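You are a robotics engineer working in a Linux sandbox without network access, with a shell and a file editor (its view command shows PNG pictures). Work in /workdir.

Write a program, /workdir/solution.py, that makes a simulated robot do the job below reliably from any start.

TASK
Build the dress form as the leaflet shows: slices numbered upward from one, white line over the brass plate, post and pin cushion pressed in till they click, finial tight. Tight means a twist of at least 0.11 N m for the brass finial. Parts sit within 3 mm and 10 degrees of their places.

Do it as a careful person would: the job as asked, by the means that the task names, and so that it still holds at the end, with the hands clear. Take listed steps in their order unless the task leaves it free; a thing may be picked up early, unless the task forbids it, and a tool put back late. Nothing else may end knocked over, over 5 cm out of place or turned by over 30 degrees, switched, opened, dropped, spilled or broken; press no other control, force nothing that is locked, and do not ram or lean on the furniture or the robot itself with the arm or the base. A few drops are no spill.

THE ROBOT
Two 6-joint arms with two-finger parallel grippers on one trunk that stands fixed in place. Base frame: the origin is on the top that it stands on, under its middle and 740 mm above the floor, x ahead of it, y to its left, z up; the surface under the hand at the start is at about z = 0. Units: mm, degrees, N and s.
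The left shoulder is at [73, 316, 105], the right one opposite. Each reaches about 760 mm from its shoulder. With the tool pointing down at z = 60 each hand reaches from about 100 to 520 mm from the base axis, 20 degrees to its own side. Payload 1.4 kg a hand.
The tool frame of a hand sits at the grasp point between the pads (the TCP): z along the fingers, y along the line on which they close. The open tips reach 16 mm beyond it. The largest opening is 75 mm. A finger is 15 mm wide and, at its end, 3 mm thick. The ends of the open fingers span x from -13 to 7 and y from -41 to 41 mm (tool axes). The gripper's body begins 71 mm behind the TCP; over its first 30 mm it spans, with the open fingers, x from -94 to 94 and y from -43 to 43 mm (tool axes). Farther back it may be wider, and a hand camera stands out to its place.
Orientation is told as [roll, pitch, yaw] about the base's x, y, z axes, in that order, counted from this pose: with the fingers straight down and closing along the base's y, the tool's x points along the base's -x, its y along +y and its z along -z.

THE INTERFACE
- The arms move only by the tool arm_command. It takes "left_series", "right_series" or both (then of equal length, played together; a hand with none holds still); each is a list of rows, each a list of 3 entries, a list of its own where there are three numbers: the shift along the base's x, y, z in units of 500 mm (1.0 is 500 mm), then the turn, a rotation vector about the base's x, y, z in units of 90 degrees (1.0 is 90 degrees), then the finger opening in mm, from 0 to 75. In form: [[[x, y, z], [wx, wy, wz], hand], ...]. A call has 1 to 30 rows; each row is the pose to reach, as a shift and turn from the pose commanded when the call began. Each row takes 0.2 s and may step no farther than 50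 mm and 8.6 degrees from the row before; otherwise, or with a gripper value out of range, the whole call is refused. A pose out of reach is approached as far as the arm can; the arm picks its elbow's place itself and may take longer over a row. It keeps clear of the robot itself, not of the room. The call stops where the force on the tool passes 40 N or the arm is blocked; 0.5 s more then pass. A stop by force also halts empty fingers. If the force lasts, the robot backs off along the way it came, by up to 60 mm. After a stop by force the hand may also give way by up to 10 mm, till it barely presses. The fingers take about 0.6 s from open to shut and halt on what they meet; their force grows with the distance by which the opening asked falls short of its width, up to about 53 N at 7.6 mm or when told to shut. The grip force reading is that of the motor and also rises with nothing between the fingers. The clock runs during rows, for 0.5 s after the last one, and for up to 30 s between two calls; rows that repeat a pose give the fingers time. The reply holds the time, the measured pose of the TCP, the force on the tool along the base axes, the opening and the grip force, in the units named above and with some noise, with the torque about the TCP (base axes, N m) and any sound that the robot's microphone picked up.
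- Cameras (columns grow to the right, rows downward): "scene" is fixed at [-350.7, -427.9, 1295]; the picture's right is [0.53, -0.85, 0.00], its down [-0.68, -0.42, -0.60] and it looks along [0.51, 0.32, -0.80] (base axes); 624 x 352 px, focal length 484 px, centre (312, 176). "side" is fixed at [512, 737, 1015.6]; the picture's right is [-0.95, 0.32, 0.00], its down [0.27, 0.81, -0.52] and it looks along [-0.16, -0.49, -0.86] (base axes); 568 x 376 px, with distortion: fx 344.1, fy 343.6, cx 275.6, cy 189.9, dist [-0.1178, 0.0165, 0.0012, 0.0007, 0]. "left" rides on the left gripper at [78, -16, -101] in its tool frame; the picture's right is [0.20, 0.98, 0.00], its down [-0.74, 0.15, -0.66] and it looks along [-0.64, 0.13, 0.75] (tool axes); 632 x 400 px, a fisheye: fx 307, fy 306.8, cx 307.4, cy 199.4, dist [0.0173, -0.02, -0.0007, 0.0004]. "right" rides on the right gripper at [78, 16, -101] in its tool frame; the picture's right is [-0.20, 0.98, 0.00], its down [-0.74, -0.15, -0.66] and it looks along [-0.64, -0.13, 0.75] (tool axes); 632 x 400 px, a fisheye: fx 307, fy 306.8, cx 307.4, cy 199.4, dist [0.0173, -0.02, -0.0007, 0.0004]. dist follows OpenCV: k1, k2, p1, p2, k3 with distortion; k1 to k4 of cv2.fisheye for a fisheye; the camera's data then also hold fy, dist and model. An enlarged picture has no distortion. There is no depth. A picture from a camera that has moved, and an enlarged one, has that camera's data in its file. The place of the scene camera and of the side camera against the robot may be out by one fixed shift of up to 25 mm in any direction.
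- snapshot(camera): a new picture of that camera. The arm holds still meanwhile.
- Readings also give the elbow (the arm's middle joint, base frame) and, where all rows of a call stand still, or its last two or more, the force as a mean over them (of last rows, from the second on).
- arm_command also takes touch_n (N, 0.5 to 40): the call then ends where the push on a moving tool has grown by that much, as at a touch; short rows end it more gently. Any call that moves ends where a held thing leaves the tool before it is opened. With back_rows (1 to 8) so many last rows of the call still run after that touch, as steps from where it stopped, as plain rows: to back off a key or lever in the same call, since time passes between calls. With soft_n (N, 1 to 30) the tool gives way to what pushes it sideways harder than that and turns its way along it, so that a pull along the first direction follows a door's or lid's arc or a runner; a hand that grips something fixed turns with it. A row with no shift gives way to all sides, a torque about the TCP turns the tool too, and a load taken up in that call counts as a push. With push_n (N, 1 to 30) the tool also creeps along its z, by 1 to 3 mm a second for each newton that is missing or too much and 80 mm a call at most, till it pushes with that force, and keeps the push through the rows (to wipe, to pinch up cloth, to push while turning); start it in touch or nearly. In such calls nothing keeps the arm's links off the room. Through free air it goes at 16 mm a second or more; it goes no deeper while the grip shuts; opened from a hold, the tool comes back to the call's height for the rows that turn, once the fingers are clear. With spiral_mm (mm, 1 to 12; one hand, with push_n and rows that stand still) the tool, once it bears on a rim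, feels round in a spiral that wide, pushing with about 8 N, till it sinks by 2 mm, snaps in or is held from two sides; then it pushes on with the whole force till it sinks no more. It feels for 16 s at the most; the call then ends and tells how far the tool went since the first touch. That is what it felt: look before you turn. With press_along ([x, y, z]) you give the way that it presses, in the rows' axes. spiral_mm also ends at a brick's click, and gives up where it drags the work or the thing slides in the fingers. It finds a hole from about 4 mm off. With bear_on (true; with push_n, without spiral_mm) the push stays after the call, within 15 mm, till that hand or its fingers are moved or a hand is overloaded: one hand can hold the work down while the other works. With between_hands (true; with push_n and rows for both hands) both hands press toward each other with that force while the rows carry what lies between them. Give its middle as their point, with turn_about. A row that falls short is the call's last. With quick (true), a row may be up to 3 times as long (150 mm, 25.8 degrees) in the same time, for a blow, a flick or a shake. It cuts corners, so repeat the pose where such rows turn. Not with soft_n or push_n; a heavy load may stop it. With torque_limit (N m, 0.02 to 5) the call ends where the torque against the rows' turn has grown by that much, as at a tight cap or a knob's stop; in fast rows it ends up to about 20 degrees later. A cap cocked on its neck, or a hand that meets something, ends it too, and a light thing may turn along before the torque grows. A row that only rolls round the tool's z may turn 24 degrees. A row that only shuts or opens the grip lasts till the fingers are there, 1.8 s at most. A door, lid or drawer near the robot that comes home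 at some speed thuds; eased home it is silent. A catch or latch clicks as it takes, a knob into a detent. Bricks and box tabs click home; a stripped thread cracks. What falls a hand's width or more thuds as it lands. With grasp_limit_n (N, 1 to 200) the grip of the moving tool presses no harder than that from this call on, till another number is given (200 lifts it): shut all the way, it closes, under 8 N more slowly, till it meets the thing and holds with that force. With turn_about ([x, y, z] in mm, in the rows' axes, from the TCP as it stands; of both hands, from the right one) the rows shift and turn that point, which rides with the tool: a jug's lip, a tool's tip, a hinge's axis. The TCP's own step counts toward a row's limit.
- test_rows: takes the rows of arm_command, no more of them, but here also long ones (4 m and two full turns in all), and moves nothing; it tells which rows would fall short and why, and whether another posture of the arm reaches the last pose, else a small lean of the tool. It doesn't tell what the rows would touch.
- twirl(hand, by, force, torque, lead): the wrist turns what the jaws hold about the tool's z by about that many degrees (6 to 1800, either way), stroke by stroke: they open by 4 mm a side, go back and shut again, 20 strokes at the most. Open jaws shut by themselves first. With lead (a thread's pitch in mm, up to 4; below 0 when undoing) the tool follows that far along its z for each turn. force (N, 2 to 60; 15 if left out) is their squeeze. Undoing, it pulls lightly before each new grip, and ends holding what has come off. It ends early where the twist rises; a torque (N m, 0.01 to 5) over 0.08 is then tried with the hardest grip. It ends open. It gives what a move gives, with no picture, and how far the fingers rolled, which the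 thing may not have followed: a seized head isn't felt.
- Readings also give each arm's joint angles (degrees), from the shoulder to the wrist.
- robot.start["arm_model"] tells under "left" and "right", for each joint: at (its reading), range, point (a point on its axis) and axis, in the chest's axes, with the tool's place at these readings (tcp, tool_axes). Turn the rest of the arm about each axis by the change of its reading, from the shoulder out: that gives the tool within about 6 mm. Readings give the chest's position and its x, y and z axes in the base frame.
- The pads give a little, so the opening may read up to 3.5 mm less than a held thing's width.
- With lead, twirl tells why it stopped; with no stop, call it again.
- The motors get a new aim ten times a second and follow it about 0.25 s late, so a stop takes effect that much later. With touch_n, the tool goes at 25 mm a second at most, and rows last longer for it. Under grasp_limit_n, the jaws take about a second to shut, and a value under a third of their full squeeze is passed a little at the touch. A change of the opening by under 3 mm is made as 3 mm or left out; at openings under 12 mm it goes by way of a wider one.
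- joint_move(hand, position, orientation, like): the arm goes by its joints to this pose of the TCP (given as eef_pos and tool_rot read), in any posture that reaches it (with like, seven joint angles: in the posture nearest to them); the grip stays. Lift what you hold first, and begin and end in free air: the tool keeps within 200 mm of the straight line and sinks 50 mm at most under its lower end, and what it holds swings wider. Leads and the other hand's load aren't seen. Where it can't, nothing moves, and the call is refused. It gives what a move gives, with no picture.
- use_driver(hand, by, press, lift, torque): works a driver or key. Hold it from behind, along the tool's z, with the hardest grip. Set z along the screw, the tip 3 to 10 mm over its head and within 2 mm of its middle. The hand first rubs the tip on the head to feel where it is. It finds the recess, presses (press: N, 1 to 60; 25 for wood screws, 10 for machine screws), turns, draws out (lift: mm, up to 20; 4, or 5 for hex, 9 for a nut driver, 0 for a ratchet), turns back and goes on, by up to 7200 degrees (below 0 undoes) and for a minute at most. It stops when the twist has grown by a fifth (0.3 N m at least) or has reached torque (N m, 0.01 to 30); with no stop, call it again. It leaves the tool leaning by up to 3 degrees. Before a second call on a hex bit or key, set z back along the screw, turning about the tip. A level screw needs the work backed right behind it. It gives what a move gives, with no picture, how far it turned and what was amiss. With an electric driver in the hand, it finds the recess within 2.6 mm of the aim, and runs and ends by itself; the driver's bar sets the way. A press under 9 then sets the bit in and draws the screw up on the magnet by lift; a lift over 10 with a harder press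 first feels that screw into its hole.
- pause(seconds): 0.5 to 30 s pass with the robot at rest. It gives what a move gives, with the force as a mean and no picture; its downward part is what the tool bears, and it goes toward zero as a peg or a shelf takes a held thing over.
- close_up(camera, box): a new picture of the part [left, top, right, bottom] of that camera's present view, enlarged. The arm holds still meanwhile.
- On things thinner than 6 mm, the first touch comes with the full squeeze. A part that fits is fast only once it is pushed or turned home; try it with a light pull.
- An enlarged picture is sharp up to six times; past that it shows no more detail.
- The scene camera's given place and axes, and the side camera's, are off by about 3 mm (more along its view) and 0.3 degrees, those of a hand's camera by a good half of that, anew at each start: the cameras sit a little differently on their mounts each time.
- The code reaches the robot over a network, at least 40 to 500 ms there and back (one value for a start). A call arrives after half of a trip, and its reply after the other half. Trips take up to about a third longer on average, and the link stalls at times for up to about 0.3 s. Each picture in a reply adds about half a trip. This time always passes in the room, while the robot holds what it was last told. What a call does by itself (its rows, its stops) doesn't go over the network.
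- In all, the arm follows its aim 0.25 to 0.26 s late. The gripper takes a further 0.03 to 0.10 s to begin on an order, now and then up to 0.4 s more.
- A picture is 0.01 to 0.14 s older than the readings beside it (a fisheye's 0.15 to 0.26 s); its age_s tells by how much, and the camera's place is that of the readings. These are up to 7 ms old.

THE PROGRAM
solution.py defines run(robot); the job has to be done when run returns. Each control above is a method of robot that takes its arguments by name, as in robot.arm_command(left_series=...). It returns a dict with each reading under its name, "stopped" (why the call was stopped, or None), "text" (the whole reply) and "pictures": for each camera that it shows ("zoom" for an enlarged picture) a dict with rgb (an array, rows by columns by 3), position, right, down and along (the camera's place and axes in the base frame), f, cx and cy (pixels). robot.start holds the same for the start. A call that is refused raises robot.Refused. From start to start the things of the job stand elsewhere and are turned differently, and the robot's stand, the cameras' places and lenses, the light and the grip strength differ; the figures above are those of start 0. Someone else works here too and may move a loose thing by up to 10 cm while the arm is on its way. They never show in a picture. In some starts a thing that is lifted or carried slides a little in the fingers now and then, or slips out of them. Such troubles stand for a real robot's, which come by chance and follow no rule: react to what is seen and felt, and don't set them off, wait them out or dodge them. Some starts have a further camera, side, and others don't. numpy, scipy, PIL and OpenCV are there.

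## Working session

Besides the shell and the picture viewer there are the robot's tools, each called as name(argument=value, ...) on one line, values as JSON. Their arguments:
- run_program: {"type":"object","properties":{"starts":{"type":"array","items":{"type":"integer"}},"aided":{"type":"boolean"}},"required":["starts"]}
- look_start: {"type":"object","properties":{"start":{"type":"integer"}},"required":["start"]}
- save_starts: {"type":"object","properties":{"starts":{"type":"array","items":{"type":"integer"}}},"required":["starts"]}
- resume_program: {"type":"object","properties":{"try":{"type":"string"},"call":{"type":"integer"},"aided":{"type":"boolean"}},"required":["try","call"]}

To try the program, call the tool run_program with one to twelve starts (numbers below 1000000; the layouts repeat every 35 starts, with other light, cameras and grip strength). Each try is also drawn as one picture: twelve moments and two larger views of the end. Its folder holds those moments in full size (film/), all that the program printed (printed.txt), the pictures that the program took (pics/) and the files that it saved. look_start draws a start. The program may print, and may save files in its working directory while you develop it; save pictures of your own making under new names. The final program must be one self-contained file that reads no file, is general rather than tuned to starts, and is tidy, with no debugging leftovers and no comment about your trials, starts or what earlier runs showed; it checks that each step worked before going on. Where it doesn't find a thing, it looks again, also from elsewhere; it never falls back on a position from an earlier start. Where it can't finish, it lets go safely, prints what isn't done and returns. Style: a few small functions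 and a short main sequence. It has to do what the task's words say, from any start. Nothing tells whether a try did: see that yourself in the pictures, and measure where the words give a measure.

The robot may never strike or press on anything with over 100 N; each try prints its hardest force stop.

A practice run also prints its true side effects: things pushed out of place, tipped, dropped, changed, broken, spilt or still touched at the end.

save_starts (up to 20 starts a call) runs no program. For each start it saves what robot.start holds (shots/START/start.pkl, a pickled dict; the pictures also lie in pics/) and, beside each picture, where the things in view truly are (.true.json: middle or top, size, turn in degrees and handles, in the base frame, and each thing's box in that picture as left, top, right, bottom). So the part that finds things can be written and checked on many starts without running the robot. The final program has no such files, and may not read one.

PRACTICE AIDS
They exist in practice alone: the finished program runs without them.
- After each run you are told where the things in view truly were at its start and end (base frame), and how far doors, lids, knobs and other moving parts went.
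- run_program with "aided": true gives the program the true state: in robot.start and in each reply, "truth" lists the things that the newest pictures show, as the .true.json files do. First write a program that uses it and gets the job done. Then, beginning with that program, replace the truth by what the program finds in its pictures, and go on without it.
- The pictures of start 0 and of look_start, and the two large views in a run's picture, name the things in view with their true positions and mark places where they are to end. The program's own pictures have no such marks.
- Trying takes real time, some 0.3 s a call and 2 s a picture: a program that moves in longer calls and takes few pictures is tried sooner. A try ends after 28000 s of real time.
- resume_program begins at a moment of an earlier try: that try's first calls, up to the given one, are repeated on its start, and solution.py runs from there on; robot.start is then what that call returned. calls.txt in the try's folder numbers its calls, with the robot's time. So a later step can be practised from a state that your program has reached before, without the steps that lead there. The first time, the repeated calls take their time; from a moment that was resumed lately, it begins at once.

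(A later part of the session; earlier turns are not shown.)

```bash
cd /workdir && cat src/j_job.py
```

```text
# ---------------------------------------------------------------- the job

def watch(bench, arm, point, anew=False):
    """Brings the other arm's camera to where it sees a point from beside the working hand; anew asks for another side."""
    other = bench.other(arm)
    before = unit((other.pose @ other.mount())[:3, 3] - point)

    def dislike(sights, distances):
        hidden = 2 * (1 - np.abs(sights @ arm.pose[:3, 1])) * (arm.load is not bench.post)
        return distances / 120 + hidden + 3 * np.abs(sights[:, 2] - 0.35) + anew * 12 * (sights @ before) ** 8

    viewpoint(bench, other, around(point, 20), dislike)


def set_right(picture, guess, step):
    """Shifts a picture's pose till it shows a model where that is guessed to be. Tells if it shows it at all."""
    seen = locate(guess, tries=4, step=step)
    trace("side", guess.pictures[0], part=guess.model.name, pose=seen.pose, score=seen.score, was=guess.pose)
    if seen.score > 0.45:
        picture.pose = shifted(picture.pose, -guess.gone(seen.pose)[:3])
    return seen.score > 0.45


def side_view(bench, arm, point, aim):
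    """The other arm's picture of a point, set right by the target and the load; none if it does not show the load."""
    picture = bench.other(arm).close_up(point + 12 * UP, 55)
    eye = picture.eye
    if set_right(picture, aim([picture.without(arm.hulls, 3)], (6, 6, 6)), 2.0):
        bench.discord = picture.eye - eye
    if not set_right(picture, Guess(arm.load, arm.pose @ arm.held, [picture.without(arm.hulls, 1)], (3, 3, 3, 0.3, 0.3, 0.3)), 1.5):
        if arm.load is not bench.post:
            return []
        check_held(arm, picture.without(arm.hulls, 3))
    return [picture.without(arm.hulls, 1)]


def measure_pair(bench, arm, target, point, own):
    """Measures the load and what it goes on, near a point, in the same pictures."""
    part, hand, was = arm.load, arm.pose, bench.base.pose @ target.seat

    def aim(pictures, spread):
        hiding = [apply(hand @ arm.held, part.solid)] + [bench.cushion.points] * (part is bench.post)
        return Guess(target, found, [picture.without(hiding, 2) for picture in pictures], (*spread, 0.1, 0.1, 0.3), frame(at=point))

    found = was
    found = locate(aim([own], (4, 4, 1.5))).pose
    pictures = [own, *side_view(bench, arm, point, aim)]
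    if part is bench.post:
        watch(bench, arm, point, anew=True)
        pictures += side_view(bench, arm, point, aim)
    if len(pictures) > 1:
        found = locate(aim(pictures, (3, 3, 3))).pose
    guesses = [held_guess(arm, pictures), aim(pictures, (4, 4, 1.5 * len(pictures)))]
    (pose, found), met = fit_together(guesses, [guess.pose for guess in guesses], [0.01, 3, 3][:len(pictures)], 2.5 + 2 * (part is bench.post))
    trace("align", pictures[-3 + (len(pictures) > 2)] if len(pictures) > 2 else own, part=part.name, pose=pose, score=share(met[0]), was=hand @ arm.held, target=(target.name, found, share(met[1])), **({"side": pictures[-1]} if len(pictures) > 1 else {}))
    if min(map(share, met)) < 0.3:
        raise Failed(f"the {part.name} and the {target.name} are not seen as they should be")
    if target is bench.base:
        pose, found = shifted(np.array([pose, found]), UP * (was - found)[2, 3] * (part is bench.post))
    arm.held = inv(hand) @ pose
    bench.set_base(flat((found @ inv(target.seat))[:3, 3], heading(found[:3, 0])))


def align(bench, arm, target, place):
    """Holds the load at a place in the base's frame, as the cameras see it against the target."""
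    for _ in range(6):
        was, held, point = bench.base.pose, arm.held, apply(bench.base.pose, place[:3, 3]) - 10 * UP
        arm.settle(was @ place @ inv(held), within=0.6)
        own = arm.close_up(arm.pose[:3, 3] if arm.load is bench.post else point, 50)
        check_held(arm, own)
        if apart(held, arm.held)[0] < 5:
            measure_pair(bench, arm, target, point, own)
        error = inv(bench.base.pose @ place) @ arm.pose @ arm.held
        trace("error", arm, error=error[:3, 3], turn=rotvec(error))
        if norm(error[:3, 3] * [1, 1, 0.5]) < 1.5 and norm(rotvec(error)) < 1.5 and apart(was, bench.base.pose)[0] < 1:
            return
    if norm(error[:2, 3]) > 2.5 or norm(rotvec(error)) > 2.5:
        raise Failed(f"the {arm.load.name} cannot be held steady over its place")


def sink(arm, start, depth, steer=False):
    """Lowers the hand in small steps till it is so deep under a pose or gets no further. Tells if it got there."""
    lead, most = 0.0, 8 if steer else 12
    while (left := arm.pose[2, 3] - start[2, 3] + depth) > 1 and lead < most:
        was, by = arm.pose, min(3.5, left + 0.5)
        stopped = arm.line(shifted(arm.goal, 0.7 * steer * ((start - was) @ arm.held)[:3, 3] * [1, 1, 0] - by * UP))
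        lead = most if stopped else max(0.0, lead + by + (arm.pose - was)[2, 3])
        trace("sink", arm, depth=(start - arm.pose)[2, 3], lead=lead, off=(arm.pose - start)[:2, 3], turn=rotvec(arm.pose @ inv(start)))
    return lead < most


def wiggle(arm, axis):
    """Circles and twists the hand a little about an upright axis, with the push that is on it."""
    hand = arm.goal
    arm.follow([shifted(turned(hand, UP * 2.5 * np.sin(np.radians(a / 2)), axis), 3 * toward(a)) for a in range(0, 720, 45)] + [hand])
    trace("wiggle", arm)


def ease(arm, by):
    """Takes the push off the hand after it has been sunk onto something."""
    arm.line(shifted(arm.goal, by * UP))
    arm.reckon()


def depth_of(arm, entry):
    return (entry - arm.pose)[2, 3]


def press_home(arm):
    """Presses down ever harder till it has clicked, and a little more."""
    arm.aim = origin = arm.joints
    for force in range(6, 52, 5):
        home = arm.clicked
        if arm.press(origin, force) or home or arm.value("wrist_force")[2] > 33:
            break
        trace("press", arm, force=force)
    arm.press(origin, 6)
    arm.press(arm.joints, 1)
    arm.reckon()
    return arm.clicked


def look_at_base(bench, arm):
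    base, hiding = bench.base, [part.points for part in bench.parts if part.mounted]
    picture = arm.close_up(base.pose[:3, 3], 65).without(hiding)
    fit = locate_widely(Guess(base, base.pose, [picture], (6, 6, 1.5, 0.2, 0.2, 3)), np.outer(range(-24, 25, 6), UP), (12, 12, 0.8, 0.2, 0.2, 3))
    trace("base", picture, part="base", pose=fit.pose, score=fit.score, was=base.pose)
    if fit.score < 0.4:
        base.lose()
        raise Failed("the base is not where it was")
    bench.set_base(fit.pose)


def check_base(bench):
    """Measures where the base stands, from the side of its brass plate; seeks it if it is not there."""
    with contextlib.suppress(Failed):
        if bench.base.pose is not None:
            pose = bench.base.pose
            arm, wished = free_arm(bench, pose[:3, 3]), unit(UP - pose[:3, 0])
            viewpoint(bench, arm, around(pose[:3, 3], 40), lambda sights, distances: distances / 200 + 2 * norm(sights - wished))
            look_at_base(bench, arm)
    seek(bench, bench.base)
    bench.set_base(bench.base.pose)


def clear_way(bench):
    """Moves aside the parts that the turning base would hit or the finished form would shut in."""
    for part in bench.parts:
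        for _ in range(3):
            seek(bench, part)
            distance, early = norm((part.points - bench.base.pose[:3, 3])[:, :2]).min(), part in (bench.cushion, bench.post)
            if distance > SWEEP and (early or distance > 250 or any(len(picks(bench, arm, part, True)[0]) for arm in bench.arms)):
                break
            restage(bench, part, grasps(part), preference(part, grasps(part), 15), True)


def turn_base(bench):
    """Turns the base so that the arm can hold slices by their narrow way at the top of the post."""
    arm, base = bench.builder, bench.base
    by = wrap(heading(base.pose[:3, 3] - arm.foot) - heading(base.pose[:3, 1]), 180)
    if abs(by) < 20:
        return
    by -= 8 * np.sign(by)
    choices = np.array([pinch(UP * base.waist, azimuth, tilt, base.depth) for azimuth in range(0, 360, 90) for tilt in (0, 10, 20)])
    room = bench.room(arm, base, alone=True)
    sweep = np.array([turned(base.pose, UP * angle, base.pose[:3, 3]) @ choices for angle in np.linspace(0, by, 8)])
    cost = np.where(room.margin(np.concatenate([sweep, hover(sweep)]), 50) > 0, 0, np.inf).max(0) + strain(arm, sweep.reshape(-1, 4, 4)).reshape(8, -1).max(0)
    grasp = choices[cost.argmin()]
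    arm.grip(50)
    bench.move(arm, hover(base.pose @ grasp))
    look_at_base(bench, arm)
    arm.settle(hover(base.pose @ grasp, 25))
    arm.line(base.pose @ grasp, step=6, rest=1)
    arm.grip(0, 40)
    hand = arm.pose
    arm.play(arm.joints_for(np.array([turned(hand, UP * angle, base.pose[:3, 3]) for angle in np.linspace(0, by, 20)])), rest=1)
    moved = arm.pose @ inv(hand) @ base.pose
    bench.set_base(flat([*moved[:2, 3], base.pose[2, 3]], heading(moved[:3, 0])))
    arm.grip(50)
    arm.line(hover(arm.pose), rest=1)
    look_at_base(bench, arm)


def places_for(part, height):
    """A part's poses over its seat that are all the same to it, in the base's frame."""
    turns = [0] if part.number else range(0, 360, 90 if part.name == "post" else 15)
    return np.array([frame(at=UP * (height - part.seat[2, 3])) @ part.seat @ flat((0, 0, 0), turn) for turn in turns])


def entry_height(bench, part):
    """Height of a part's bottom, in the base's frame, as it comes to what it goes on."""
    return {bench.cushion: 11.5, bench.post: SOCKET}.get(part, POST)


def placing_costs(bench, room, part, choices):
    """For each grasp and each of the part's equal places: how awkward it is to bring the part there."""
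    places = bench.base.pose @ places_for(part, entry_height(bench, part))
    hands = places[None] @ choices[:, None]
    costs = sum(strain(room.arm, shifted(hands, UP * up).reshape(-1, 4, 4)) for up in (18, -12)).reshape(hands.shape[:2])
    costs += np.abs(wrap(heading(-hands[..., :3, 0]) - heading(places[0, :3, 3] - room.arm.foot))) / 90
    costs += 9 * (part is bench.cushion) * (hands[..., 2, 2] > -0.87)
    for i in range(len(choices)):
        for k in np.argsort(costs[i])[:4]:
            if costs[i, k] < 9 and room.margin([shifted(hands[i, k], UP * up) for up in (18, 4 if by_hole(part, choices[i]) else -8)], opening(part, choices[i])).min() >= 4:
                costs[i, np.arange(len(places)) != k] = np.inf
                break
        else:
            costs[i] = np.inf
    return costs


def fetch(bench, part):
    """Gets a part into the building arm's hand, held so that it can be mounted."""
    arm = bench.builder
    seek(bench, part)
    if part is bench.post:
        examine_post(bench)
    for _ in range(4):
        choices, room = grasps(part), bench.room(arm, part, alone=True)
        costs = placing_costs(bench, room, part, choices).min(1) + preference(part, choices, 10 if part is bench.cushion else 40)
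        choices, costs = choices[np.isfinite(costs)], costs[np.isfinite(costs)]
        if not len(choices):
            raise Failed(f"the {part.name} cannot be brought to its place")
        total = costs + grasp_costs(room, part, part.pose @ choices, choices) + worn(part, choices)
        if total.min() < costs.min() + 6 + len(part.tried):
            trace("fetch", arm, part=part.name, cost=(total.min(), costs.min()), tilt=lean(choices[total.argmin()] @ np.diag([1, -1, -1, 1])))
            take(bench, arm, part, choices[total.argmin()])
            return arm
        restage(bench, part, choices[costs < costs.min() + 3], costs[costs < costs.min() + 3])
    raise Failed(f"the {part.name} cannot be grasped the right way")


def summit(bench):
    """What shows of the post's upper end, as a thing to aim at."""
    post, last = bench.post, [part for part in bench.parts if part.mounted][-1]
    top = 0 if last is post else last.seat[2, 3] + last.height
    shape = [post.shape[post.shape[:, 2] > top]]
    if top > POST - 25:
        shape.append(last.shape + np.pad(last.seat[:3, 3], (0, 10)))
    return Thing("post", np.concatenate(shape), post.solid, seat=post.seat)


def bring(bench, arm, height):
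    """Takes the load over its seat, in the way that suits the grasp. Returns its place at that height, in the base's frame."""
    part = arm.load
    costs = placing_costs(bench, bench.room(arm, part, alone=True), part, inv(arm.held)[None])[0]
    if not np.isfinite(costs).any():
        raise Failed(f"the {part.name} sits badly in the fingers")
    place = places_for(part, height)[costs.argmin()]
    bench.move(arm, shifted(bench.base.pose @ place @ inv(arm.held), UP * (entry_height(bench, part) + 18 - height)))
    watch(bench, arm, apply(bench.base.pose, place[:3, 3]))
    check_held(arm)
    return place


def insert(bench, part, enter, above=5.0):
    """Fetches a part, holds it right over what it goes on and lets it enter there; if it does not, it is aimed anew."""
    arm, height = fetch(bench, part), entry_height(bench, part)
    for _ in range(4):
        place = bring(bench, arm, height + above)
        align(bench, arm, summit(bench) if height == POST else bench.base, place)
        entry, arm.sounds = shifted(bench.base.pose @ place @ inv(arm.held), -UP * above), ""
        if enter(bench, arm, entry):
            return release(arm)
        trace("STUCK", arm)
        arm.line(shifted(arm.goal, UP * (entry - arm.goal)[2, 3] + 18 * UP), step=5, rest=1)
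        check_held(arm)
    raise Failed(f"the {part.name} does not go into its place")


def onto_pin(bench, arm, entry):
    sink(arm, entry, 0, steer=True)
    sink(arm, entry, 11.5)
    return press_home(arm)


def into_socket(bench, arm, entry):
    if sink(arm, entry, 4, steer=True) and not sink(arm, entry, SOCKET - 3):
        ease(arm, 8)
    return depth_of(arm, entry) > 14


def onto_tip(bench, arm, entry):
    sink(arm, entry, 0, steer=True)
    if not sink(arm, entry, 9):
        ease(arm, 8)
    return depth_of(arm, entry) > 3


def over_post(bench, arm, entry):
    """Guides the load down the post as far as the hand can; a round part that binds frees itself when it is let go."""
    part = arm.load
    if by_hole(part, inv(arm.held)):
        return sink(arm, entry, 7.5, steer=True)
    room = bench.room(arm, *(other for other in bench.parts if other is not bench.post))
    depths = np.arange(1, POST - part.seat[2, 3], 3.0)
    clear = room.margin(shifted(entry, -UP * depths[:, None]), opening(part, inv(arm.held))) >= 4
    depth = depths[np.logical_and.accumulate(clear)].max(initial=8)
    if not sink(arm, entry, min(depth, 10), steer=True):
        return False
    if not sink(arm, entry, min(depth, 22)):
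        wiggle(arm, bench.base.middle)
        ease(arm, 6)
        if not sink(arm, entry, min(depth, 22)):
            ease(arm, 9)
            return not part.number
    stopped = arm.line(shifted(arm.goal, UP * (depth_of(arm, entry) - depth)), step=5, touch_n=5)
    trace("down", arm, depth=depth_of(arm, entry), want=depth, off=(arm.pose - entry)[:2, 3], stopped=str(stopped))
    return True


def mount_cushion(bench, cushion):
    insert(bench, cushion, onto_pin)


def backed(hand, by):
    return shifted(hand, -by * hand[..., :3, 2])


def mount_post(bench, post):
    """Stands the post in its socket, and then takes it by its top to press it home."""
    arm = bench.builder
    if post.pose is None or lean(post.pose) > 20:
        insert(bench, post, into_socket, 9)
    post.pose = bench.base.pose @ frame(at=UP * 4)
    choices = np.array([pinch(UP * (POST - below), azimuth, tilt, 9) for azimuth in range(0, 360, 90) for tilt in (10, 15, 20, 25) for below in (55, 65)])
    hands, radial = post.pose @ choices, heading(post.pose[:3, 3] - arm.foot)
    cost = strain(arm, hands) + strain(arm, backed(hands, 30)) + np.abs(choices[:, 2, 2] + 1) * 10 + np.abs(wrap(heading(-hands[:, :3, 0]) - radial)) / 30
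    before = shifted(hands[cost.argmin()], -55 * toward(heading(-hands[cost.argmin(), :3, 0])) - 20 * UP)
    arm.grip(40)
    bench.move(arm, before)
    arm.settle(before, within=1.5)
    picture = arm.close_up(apply(post.pose, UP * 170), 45)
    fit = locate(Guess(post, post.pose, [picture], (5, 5, 0.3, 1.5, 1.5, 1), post.pose @ frame(at=UP * 200)), tries=4)
    trace("top", picture, part="post", pose=fit.pose, score=fit.score, was=post.pose)
    if fit.score < 0.35:
        post.lose()
        raise Failed("the post does not stand in its socket")
    arm.line(fit.pose @ choices[cost.argmin()], step=6, rest=1)
    arm.settle(fit.pose @ choices[cost.argmin()])
    holding = arm.grip(0) > 5
    arm.line(hands[cost.argmin()], step=2, rest=1)
    clicked = holding and press_home(arm)
    arm.grip(40)
    arm.line(before, rest=1)
    if not clicked:
        raise Failed("the post does not click")


def on_post(bench, part, height):
    """Looks from the side for a part on the post, at about a height over the base. Returns its pose or None."""
    pose = bench.base.pose @ places_for(part, height)[0]
    arm, point = bench.other(bench.builder), apply(pose, UP * part.height)
    viewpoint(bench, arm, around(point, 25), lambda sights, distances: distances / 250 + 2 * np.abs(sights[:, 2] - 0.65))
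    post = apply(bench.base.pose, box((-5, 5), (-5, 5), (height + part.height, POST)).reshape(-1, 3))
    picture = arm.close_up(point, part.radius + 18)
    picture.pose = shifted(picture.pose, bench.discord)
    picture = picture.without([post, *bench.other(arm).hulls], 0.5)
    guess = Guess(part, pose, [picture], (2.5, 2.5, 3, 1, 1, 2 if part.number else 0.1))
    seated = height == part.seat[2, 3]
    fit = locate(guess) if seated else locate_widely(guess, itertools.product((0, 12, -12), (0, 12, -12), (0,)), (3, 3, 5, 6, 6, 6))
    value = merit(bench, part, fit, [picture])
    trace("seat", picture, part=part.name, pose=fit.pose, score=fit.score, was=pose, merit=value)
    return fit.pose if max(value, fit.score - 0.05) > 0.4 and abs((fit.pose - pose)[2, 3]) < (5 if seated else 12) else None


def shake_down(bench, part):
    """Pinches a part that has caught on the post's tip, and wiggles it."""
    arm = free_arm(bench, part.middle)
    hand = pinch(part.middle, heading(part.middle - arm.foot), 45, 6)
    arm.grip(75)
    bench.move(arm, backed(hand, 45))
    arm.line(hand, step=6, rest=1)
    arm.grip(0, 6)
    wiggle(arm, part.middle)
    arm.grip(75)
    arm.line(backed(hand, 45), rest=1)


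def settled(bench, part):
    """Tells if a part sits in its place on the post; one that has caught on the tip is shaken down first."""
    for _ in range(3):
        if on_post(bench, part, part.seat[2, 3]) is not None:
            return True
        part.pose = on_post(bench, part, SHOULDER_AT)
        if part.pose is None:
            break
        shake_down(bench, part)
    part.hints.append((0.3, bench.base.middle * [1, 1, 0], 150))
    part.pose = None
    return False


def mount_on_post(bench, part):
    """Threads a part on the post, unless it has got there already after it left the hand."""
    if not (part.pose is None and part.tried and settled(bench, part)):
        insert(bench, part, over_post)
        part.pose = bench.base.pose @ part.seat
        if not settled(bench, part):
            raise Failed(f"the {part.name} is not in its place")


def finial_gap(bench, arm):
    """Measures the finial on the tip. Returns its height over the neck ring."""
    finial, ring = bench.finial, bench.parts[-2]
    picture = arm.close_up(finial.middle - 6 * UP, 40)
    fit = locate_widely(Guess(finial, flat(finial.pose[:3, 3]), [picture], (2, 2, 2, 0.3, 0.3, 0.1)), [(0, 0, 0)], (9, 9, 1, 0.3, 0.3, 0.1))
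    trace("finial", picture, part="finial", pose=fit.pose, score=fit.score, was=flat(finial.pose[:3, 3]))
    if fit.score < 0.4:
        finial.lose()
        raise Failed("the finial is not on the tip")
    finial.pose = fit.pose
    below = locate(Guess(ring, flat([*fit.pose[:2, 3], ring.pose[2, 3]]), [picture.without([finial.points], 0.5)], (0.5, 0.5, 2, 0.3, 0.3, 0.1)))
    return (fit.pose - below.pose)[2, 3] - ring.height


def swing_range(bench, arm, hand):
    """The angles between which the hand can swing about the post's axis."""
    angles, room = np.arange(-52, 53, 4.0), bench.room(arm, *bench.parts[-3:], bench.post)
    poses = np.array([turned(hand, UP * angle, bench.finial.middle) for angle in angles])
    free = (room.margin(poses, 36) >= 8) & (strain(arm, poses) + strain(arm, shifted(poses, -10 * UP)) < 2)
    stretches, _ = ndimage.label(free)
    angles = angles[stretches == stretches[len(angles) // 2]]
    if not free[len(free) // 2] or np.ptp(angles) < 30:
        raise Failed("no room to turn the finial")
    return angles.min(), angles.max()


def swing(arm, hand, axis, end, **options):
    """Swings the hand about an upright axis to an angle from a pose."""
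    start = wrap(heading(arm.pose[:3, 1]) - heading(hand[:3, 1]))
    angles = np.linspace(start, end, int(abs(end - start) / (4 if options else 7)) + 2)[1:]
    arm.reckon()
    return arm.follow([turned(hand, UP * angle, axis) for angle in angles], rest=2, **options)


def stroke(arm, hand, axis, start, end, torque):
    """Turns the finial by one stroke. Tells if that was ended by the torque."""
    swing(arm, hand, axis, start)
    arm.settle(turned(hand, UP * start, axis), 1.2, 3)
    arm.grip(0, 40)
    T0 = arm.value("wrist_torque")
    stopped = swing(arm, shifted(hand, -0.5 * UP), axis, end, torque_limit=torque)
    trace("swing", arm, a=wrap(heading(arm.pose[:3, 1]) - heading(hand[:3, 1])), T0=100 * T0, T=100 * arm.value("wrist_torque"), stopped=str(stopped))
    arm.grip(36)
    return "torque" in str(stopped)


def mount_finial(bench, finial):
    """Sets the finial on the tip and screws it down till two strokes in a row end at the torque."""
    if finial.tried and finial.last_pose[2, 3] > POST / 2:
        finial.pose = on_post(bench, finial, finial.last_pose[2, 3] - bench.base.pose[2, 3])
    if finial.pose is None or finial.pose[2, 3] < POST / 2:
        insert(bench, finial, onto_tip)
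    arm, stops = free_arm(bench, finial.middle), 0

    def hand():
        return pinch(apply(finial.pose, UP * 9), heading(finial.middle - arm.foot), 65, 6)

    arm.grip(36)
    bench.move(arm, backed(hand(), 45))
    finial_gap(bench, arm)
    low, high = swing_range(bench, arm, hand())
    arm.line(hand(), step=8, rest=1)
    try:
        for _ in range(int(4000 / (high - low))):
            gap = finial_gap(bench, arm)
            trace("gap", round(gap, 1))
            if stops >= 2 and gap < 4.5:
                return
            if stops >= 2:
                stroke(arm, hand(), finial.middle, low, high, 0.35)
                stops = 0
            else:
                stops = (stops + 1) * stroke(arm, hand(), finial.middle, high, low, 0.18)
        raise Failed("the finial does not get tight")
    finally:
        arm.reckon()
        arm.line(backed(arm.pose, 45), rest=1)
```

```bash
cd /workdir && cat src/c_arm.py; cat sub.py; cat dev/drops.py dev/lost.py
```

```text
# ---------------------------------------------------------------- one arm

OFFSET, SAG, MOUNT_TURN, MOUNT_SHIFT, FOOT_SHIFT = slice(0, 6), 6, slice(7, 10), slice(10, 13), slice(13, 16)
ERROR_SPREAD = np.array([1.5, 1.5, 1.5, 4, 4, 4, 0.3, 0.2, 0.2, 0.2, 1.5, 1.5, 2.0, 6, 4, 4])


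class Arm:
    """One arm: its readings, its calibration and its elementary moves.

    Poses going in and out are true poses; the calibration turns them into readings and back.
    """

    def __init__(self, robot, name):
        self.robot, self.name, self.reply = robot, name, robot.start
        self.foot = np.array([*robot.start["arm_model"][name]["point"][0][:2], 0.0])
        self.side = np.sign(self.foot[1])
        self.errors, self.stand = np.zeros(len(ERROR_SPREAD)), frame()
        self.aim, self.lead, self.gap, self.load, self.held = self.joints, np.zeros(6), 75.0, None, None
        self.fisheye = Picture(robot.start["pictures"][name], name, None, None, self.gap)
        self.given_mount = self.fisheye.mount = inv(self.reading) @ self.fisheye.read_pose
        self.sounds = ""

    def value(self, key):
        return np.array(self.reply[f"{self.name}_{key}"], float)

    @property
    def reading(self):
        axes = Rotation.from_euler("xyz", self.value("tool_rot"), degrees=True).as_matrix()
        return frame(axes @ DOWN, self.value("eef_pos"))

    @property
    def clicked(self):
        """Tells if something has been heard to click home and not to pop out again."""
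        return bool(re.search("snap|click", self.sounds.split("pop")[-1]))

    def read_joints(self, reading):
        return solve_joints(reading, self.foot)

    @property
    def joints(self):
        yaw, lift, _, bend, pitch, swing, spin = self.value("joint angles")
        q = self.read_joints(self.reading)
        told = np.array([-self.side * yaw, lift, bend, pitch, self.side * (swing - 90), self.side * spin])
        return q if np.abs(q - told).max() < 1 else told

    def slack(self, q, errors=None):
        """True joint angles less the read ones."""
        errors = self.errors if errors is None else errors
        reach = np.sin(np.radians(q[..., 1])) + 0.6 * np.sin(np.radians(q[..., 1] + q[..., 2] - FOREARM_BEND))
        return errors[OFFSET] + errors[SAG] * reach[..., None] * np.eye(6)[1]

    def true_pose(self, q, errors=None):
        errors = self.errors if errors is None else errors
        return self.stand @ links(q + self.slack(q, errors), self.foot + errors[FOOT_SHIFT])[-1]

    def mount(self, errors=None):
        errors = self.errors if errors is None else errors
        return self.given_mount @ frame(rot(errors[MOUNT_TURN]), errors[MOUNT_SHIFT])

    @property
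    def pose(self):
        return self.true_pose(self.joints)

    def joints_for(self, pose, margin=2.0):
        """Joint readings at which the tool truly has this pose; nan where there are none."""
        q = solve_joints(inv(self.stand) @ pose, self.foot + self.errors[FOOT_SHIFT])
        q = q - self.slack(q)
        inside = leeway(q).min(-1) > margin
        return np.where(inside[..., None], q, np.nan)

    def reaches(self, poses, margin=2.0):
        return bool(np.isfinite(self.joints_for(np.asarray(poses), margin)).all())

    def play(self, joints, rest=0, **options):
        """Commands a series of joint readings, as far as there are any. Returns why it was stopped, or None.

        Each joint is told to go a little farther, by as much as its friction holds it back.
        """
        within = np.logical_and.accumulate(np.isfinite(joints).all(1))
        series = [self.aim + self.lead]
        for q in joints[within]:
            self.aim, self.lead = q, np.clip(self.lead + 4 * (q - self.aim), -JOINT_LAG, JOINT_LAG)
            series.append(self.aim + self.lead)
        stopped = self.command(links(series + series[-1:] * rest, self.foot)[-1], **options)
        self.feel_load()
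        return stopped or (None if within.all() else "out of reach")

    def feel_load(self):
        if self.load and (self.value("finger_gap") < 3 or "left the tool" in str(self.reply["stopped"])):
            part, self.load = self.load, None
            part.lose(self.pose[:3, 3])
            raise Failed(f"the {part.name} slipped out of the fingers")

    def command(self, readings, **options):
        """Moves the tool from the first of these poses through the others."""
        readings = [readings[0]] + [pose for a, b in zip(readings, readings[1:]) for pose in between(a, b, 48, 8.3)]
        while len(readings) > 1:
            origin, size = readings[0], 1
            while size < min(30, len(readings) - 1) and apart(readings[size + 1], origin)[1] < 150:
                size += 1
            rows = [[((pose[:3, 3] - origin[:3, 3]) / 500).tolist(),
                     (rotvec(pose @ inv(origin)) / 90).tolist(), float(self.gap)] for pose in readings[1:size + 1]]
            self.reply = self.robot.arm_command(**{f"{self.name}_series": rows}, **options)
            self.sounds += " ".join(line for line in self.reply["text"].splitlines() if line.startswith("heard"))
            if self.reply["stopped"]:
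                self.aim, self.lead = self.joints, np.zeros(6)
                return self.reply["stopped"]
            if short := re.search(r"out of reach.*?row (\d+)", self.reply["text"]):
                reached = self.read_joints(readings[int(short[1]) - 1])
                self.aim = reached - self.lead if np.isfinite(reached).all() else self.joints
                return "out of reach"
            readings = readings[size:]
        return None

    @property
    def goal(self):
        """The true pose that was last commanded."""
        return self.true_pose(self.aim)

    def reckon(self):
        """Counts further moves from where the arm is, not from where it was told to be."""
        self.aim = self.joints

    def follow(self, poses, rest=0, **options):
        return self.play(self.joints_for(np.array(poses), margin=-1), rest, **options)

    def line(self, pose, step=15.0, rest=0, **options):
        """Moves straight to a pose."""
        return self.follow(between(self.goal, pose, step), rest, **options)

    def settle(self, pose, within=0.7, tries=6):
        """Comes to rest at a nearby pose in free air; the last bit is made up by halves, as the joints jitter."""
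        for _ in range(tries):
            distance, angle = apart(self.pose, pose)
            if distance < within and angle < within:
                break
            self.reckon()
            if distance < 3.5 and self.reaches(pose, -1):
                self.aim = (self.aim + self.joints_for(pose, -1)) / 2
            self.line(pose, rest=1)
        self.reckon()

    def grip(self, gap, force=200):
        self.gap = gap
        self.play(self.aim[None], rest=1, grasp_limit_n=force)
        return float(self.value("finger_gap"))

    def press(self, origin, force):
        """Sets the soft joints off from a posture so that the tool pushes down with a force and nothing else."""
        slopes = (links(origin + 0.01 * np.eye(6), self.foot)[-1][:, 2, 3] - links(origin, self.foot)[-1][2, 3]) / 0.01
        goal = origin - force * slopes * np.degrees(1e-3) / JOINT_STIFFNESS
        return self.play(joint_steps(self.aim, goal, 1.0), rest=1)

    def place_camera(self, picture):
        read = links(picture.joints, self.foot)[-1]
        picture.pose = self.true_pose(picture.joints) @ self.mount() @ inv(read @ self.given_mount) @ picture.read_pose
        picture.mount = inv(self.true_pose(picture.joints)) @ picture.pose
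        return picture

    def picture(self, data):
        return self.place_camera(Picture(data, self.name, self.joints, None, float(self.value("finger_gap"))))

    def snapshot(self):
        return self.picture(self.robot.snapshot(camera=self.name)["pictures"][self.name])

    def close_up(self, point, radius):
        """An enlarged picture of what lies within a radius of a point."""
        local = apply(inv(self.pose @ self.mount()), point)
        height, width = self.fisheye.rgb.shape[:2]
        half = np.clip(self.fisheye.focal[0] * radius / norm(local), 53, 150)
        u, v = np.clip(self.fisheye.pixels(local), half, [width - half, height - half])
        corners = [int(u - half), int(v - half), int(u + half), int(v + half)]
        return self.picture(self.robot.close_up(camera=self.name, box=corners)["pictures"]["zoom"])

    def hand_solids(self, gap):
        """The hand's convex pieces, in the tool frame."""
        camera = apply(self.mount(), box((-12, 12), (-12, 12), (-24, 0)))
        stalk = np.array([box((-20, -10), (-5, 5), (-140, -130))[0], (camera[:, :, 0] + camera.mean((0, 1, 2))) / 2])
        return finger_solids(gap) + [PALM, MOTOR, camera, stalk]

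    def hand_points(self, gap):
        """Points on the hand, in the tool frame."""
        return np.concatenate([filled(solid, 15 if solid is MOTOR else 9) for solid in self.hand_solids(gap)])

    def body(self, q, hand):
        """Points on the arm and on the hand for rows of joint readings, and whether the hand spares its own arm."""
        shoulder, elbow, end, _, pose = self.stand @ links(q + self.slack(q), self.foot + self.errors[FOOT_SHIFT])
        hand = apply(pose, hand)
        beside = apply(inv(shoulder), hand)
        beside[..., 2] -= np.clip(beside[..., 2], 0, UPPER_ARM)
        post = hand - self.foot - UP * np.clip(hand[..., 2:], 0, SHOULDER[2])
        points = [apply(shoulder, UPPER_POINTS), apply(elbow, FORE_POINTS), apply(end, WRIST_POINTS), hand]
        return np.concatenate(points, -2), np.minimum(norm(beside), norm(post)).min(-1) > 59

    def points_at(self, q):
        return self.body(q[None], self.hand_points(75.0))[0][0]

    @property
    def points(self):
        return self.points_at(self.joints)

    @property
    def hulls(self):
        return [apply(self.pose, filled(solid, 20)) for solid in self.hand_solids(float(self.value("finger_gap")))]


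UPPER_POINTS = filled(box((-32, 32), (-32, 32), (90, 300)), 22)
FORE_POINTS = filled(box((-55, 45), (-32, 32), (0, 280)), 22)
WRIST_POINTS = filled(box((-30, 85), (-32, 32), (-105, 0)), 22)


# ---------------------------------------------------------------- free space

class Ground:
    """Heights of everything on the table, on a grid; the arms keep above it."""

    CELL, CORNER, SHAPE = 2.0, np.array([-120.0, -900.0]), (480, 1050)
    PLACES = np.moveaxis(np.indices(SHAPE), 0, -1) * CELL + CORNER

    def __init__(self, heights=None):
        self.heights = np.zeros(self.SHAPE, np.float32) if heights is None else heights.astype(np.float32)

    @classmethod
    def cells(cls, points):
        index = np.rint((np.asarray(points)[..., :2] - cls.CORNER) / cls.CELL).astype(int)
        return np.clip(index[..., 0], 0, cls.SHAPE[0] - 1), np.clip(index[..., 1], 0, cls.SHAPE[1] - 1)

    @classmethod
    def distances(cls, mask):
        """The distance from the nearest cell of a mask, in the place of heights."""
        return cls(cv2.distanceTransform((~mask).astype(np.uint8), cv2.DIST_L2, 5) * cls.CELL)

    def at(self, points):
        return self.heights[self.cells(points)]

    def with_solid(self, points):
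        """The ground with the outline of these points raised to the highest of them."""
        heights, mask = self.heights.copy(), np.zeros(self.SHAPE, np.uint8)
        cv2.fillConvexPoly(mask, cv2.convexHull(np.stack(self.cells(points)[::-1], -1).astype(np.int32)), 1)
        heights[mask > 0] = np.maximum(heights[mask > 0], np.max(np.asarray(points)[:, 2]))
        return Ground(heights)

    def with_points(self, points, radius):
        heights = np.zeros(self.SHAPE, np.float32)
        np.maximum.at(heights, self.cells(points), points[:, 2])
        return Ground(np.maximum(self.heights, Ground(heights).grown(radius).heights))

    def grown(self, radius, how=cv2.MORPH_DILATE):
        size = 2 * int(round(radius / self.CELL)) + 1
        return Ground(cv2.morphologyEx(self.heights, how, cv2.getStructuringElement(cv2.MORPH_ELLIPSE, (size, size))))

    def opened(self, radius):
        return self.grown(radius, cv2.MORPH_OPEN)

    @property
    def surface(self):
        return np.dstack([self.PLACES, self.heights])


class Room:
    """Tells how far an arm stays from the floor it may graze and from the things it has to avoid."""

    MARGINS = np.array([1.5, 4, 8, 14, 22])

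    def __init__(self, arm, floor, things):
        self.arm, self.floor = arm, floor
        grown = np.array([things.grown(margin).heights for margin in self.MARGINS])
        self.tops = np.where(grown > 0, grown + self.MARGINS[:, None, None], -99).astype(np.float32)

    def margins(self, q, hand):
        """Room above the floor and around things, for rows of joint readings; negative where there is none."""
        points, spared = self.arm.body(q, hand)
        rows, columns = Ground.cells(points)
        free = (points[..., 2] > self.tops[:, rows, columns]).all(-1) & spared
        return (points[..., 2] - self.floor.heights[rows, columns]).min(-1), np.where(free.T, self.MARGINS, -1).max(-1)

    def margin(self, poses, gap, spare=2.0):
        """Room around things for poses of the hand; negative where a pose is barred."""
        q = self.arm.joints_for(np.reshape(poses, (-1, 4, 4)), spare)
        result, hand = np.full(len(q), -1.0), self.arm.hand_points(gap)
        inside = np.flatnonzero(np.isfinite(q[:, 0]))
        for part in np.split(inside, range(100, len(inside), 100)) if len(inside) else []:
            above, around = self.margins(q[part], hand)
            result[part] = np.where(above > -3, around, -1)
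        return result.reshape(np.shape(poses)[:-2])


def joint_steps(a, b, size):
    count = int(np.max(np.abs(b - a) * [1.5, 1.3, 1.2, 0.8, 0.7, 0.6]) / size) + 1
    return a + (b - a) * np.arange(1, count + 1)[:, None] / count


def find_path(start, goal, is_free, rng):
    """Waypoints in joint space between two free postures, by two trees that grow together; or None."""
    def passes(a, b):
        return is_free(joint_steps(a, b, 2.0)).all()

    low = np.minimum(np.minimum(start, goal) - 10, [start[0] - 20, -70, 50, 20, -30, -60])
    high = np.maximum(np.maximum(start, goal) + 10, [start[0] + 20, 30, 150, 84, 30, 60])
    low, high = np.maximum(low, JOINT_LOW + 3), np.minimum(high, JOINT_HIGH - 3)
    trees = [[[start]], [[goal]]]
    path = [start, goal] if passes(start, goal) else None
    for turn in range(1500):
        if path:
            break
        grow, meet = trees[turn % 2], trees[1 - turn % 2]
        wish = rng.uniform(low, high)
        branch = min(grow, key=lambda way: norm(way[-1] - wish))
        step = branch[-1] + (wish - branch[-1]) * min(1, rng.uniform(10, 60) / norm(wish - branch[-1]))
        if passes(branch[-1], step):
            grow.append(branch + [step])
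            other = min(meet, key=lambda way: norm(way[-1] - step))
            if passes(step, other[-1]):
                path = (grow[-1] + other[::-1])[::-1 if turn % 2 else 1]
    for _ in range(30 if path and len(path) > 2 else 0):
        fine = [start] + [q for a, b in zip(path, path[1:]) for q in joint_steps(a, b, 12.0)]
        i, j = sorted(rng.choice(len(fine), 2, replace=False))
        if passes(fine[i], fine[j]):
            path = fine[:i + 1] + fine[j:]
    return path


def row_steps(path, foot):
    """Cuts a joint path into evenly long rows that the arm accepts."""
    fine = np.concatenate([path[:1]] + [joint_steps(a, b, 0.4) for a, b in zip(path, path[1:])])
    poses = links(fine, foot)[-1]
    distance, angle = apart(poses[1:], poses[:-1])
    progress = np.concatenate([[0], np.cumsum(np.maximum(distance / 36, angle / 6.8))])
    count = int(progress[-1]) + 1
    marks = np.concatenate([[0.4], np.arange(1, count), [count - 0.4, count]]) * progress[-1] / count
    return fine[np.minimum(np.searchsorted(progress, marks), len(fine) - 1)]


def travel(room, goal):
    """Moves the room's arm, with what it holds, through free air to a pose."""
    arm = room.arm
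    ends = np.array([arm.joints, arm.joints_for(goal)])
    hand, places = arm.hand_points(max(arm.gap, float(arm.value("finger_gap")))), arm.true_pose(ends)
    hand = np.concatenate([hand, apply(arm.held, arm.load.solid)]) if arm.load else hand

    def clearance(q):
        above, around = room.margins(q, hand)
        return np.minimum(above / 2, around)

    at_ends = clearance(ends)
    if at_ends[1] < 0:
        raise Blocked(f"no room for the {arm.name} arm")

    def is_free(q):
        distance, angle = apart(arm.true_pose(q)[:, None], places)
        needed = (at_ends - [slack, 3] + (distance + 2 * angle) / 6).min(1)
        return clearance(q) >= np.minimum(needed, most)

    for most, slack in ((22, 3), (8, 3), (4, 8), (4, 20)):
        path = find_path(*ends, is_free, np.random.default_rng(0))
        if path:
            arm.reckon()
            stopped = arm.play(row_steps(np.array(path), arm.foot), rest=2)
            if not stopped:
                return
            if stopped != "out of reach":
                raise Failed(f"the {arm.name} arm was stopped on its way: {stopped}")
            arm.line(shifted(arm.pose, 30 * UP), rest=1)
            break
    raise Blocked(f"no free way for the {arm.name} arm")
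def sub(p, old, new):
    p=p if '/' in p or p.endswith('.py') else [f for f in __import__('glob').glob('/workdir/src/*.py') if f.split('/')[-1].startswith(p)][0]
    s=open(p).read(); assert s.count(old)==1,(p,old,s.count(old)); open(p,'w').write(s.replace(old,new))
def cut(p, start, end, new):
    """replace from the start marker up to (not including) the end marker"""
    p=[f for f in __import__('glob').glob('/workdir/src/*.py') if f.split('/')[-1].startswith(p)][0]
    s=open(p).read(); assert s.count(start)==1,(p,start,s.count(start)); i=s.index(start); j=s.index(end,i+1) if end else len(s)
    open(p,'w').write(s[:i]+new+s[j:])


DICE, DROPPED, _play = [None], set(), Arm.play


def play(self, joints, rest=0, **options):
    if DICE[0] is None:
        DICE[0] = np.random.default_rng(int(abs(self.robot.start["left_eef_pos"][0] * 10 + self.robot.start["right_eef_pos"][1] * 1000)))
    part = self.load
    if part and rest == 2 and len(joints) > 6 and part.name not in DROPPED:
        if DICE[0].uniform() < (0.7 if part.number else 0):
            DROPPED.add(part.name)
        elif links(joints[-1], self.foot)[-1][2, 3] > 150 or DICE[0].uniform() < 0.4 or part.name == "pin cushion":
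            DROPPED.add(part.name)
            i = int(DICE[0].integers(1, len(joints) - 3))
            _play(self, joints[:i])
            self.gap, self.load = min(75.0, float(self.value("finger_gap")) + 8), None
            _play(self, joints[i:i + 3])
            part.lose(self.pose[:3, 3])
            trace("DROP", self, part=part.name, row=i, of=len(joints))
            self.grip(0)
            raise Failed(f"the {part.name} was let go")
    return _play(self, joints, rest, **options)


Arm.play = play
_persist2 = persist


def persist(bench, step, *args, **k):
    try:
        _persist2(bench, step, *args, **k)
    except Missing as reason:
        if step is not mount or args[0] is bench.post:
            raise
        part = args[0]
        print("SKIPPING", part.name, reason)
        trace("SKIP", part.name)
        with contextlib.suppress(Failed):
            free_hands(bench)
        for other in bench.parts[bench.parts.index(part) + 1:] if part is not bench.cushion else []:
            other.seat = shifted(other.seat, -UP * part.height)
        part.mounted, part.seat = True, frame(at=-UP * 20)
        part.pose = bench.base.pose @ part.seat
        if part is not bench.cushion:
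            global STOP
            STOP = "neck ring"


def losing(name, hint):
    def do(bench):
        part = next(p for p in bench.parts if p.name == name)
        for p in bench.parts + [bench.base]:
            p.hints = []
        part.tried.append(frame())
        part.lose(np.array(hint, float))
    return do


FORCED[1966] = ("/workdir/runs/039_start12/ckpt_581_1091.3.pkz", 777, losing("slice 6", (165, 141, 0)))
FORCED[3323] = ("/workdir/runs/039_start13/ckpt_1330_2659.6.pkz", 1548, losing("finial", (440, 3, 0)))
```

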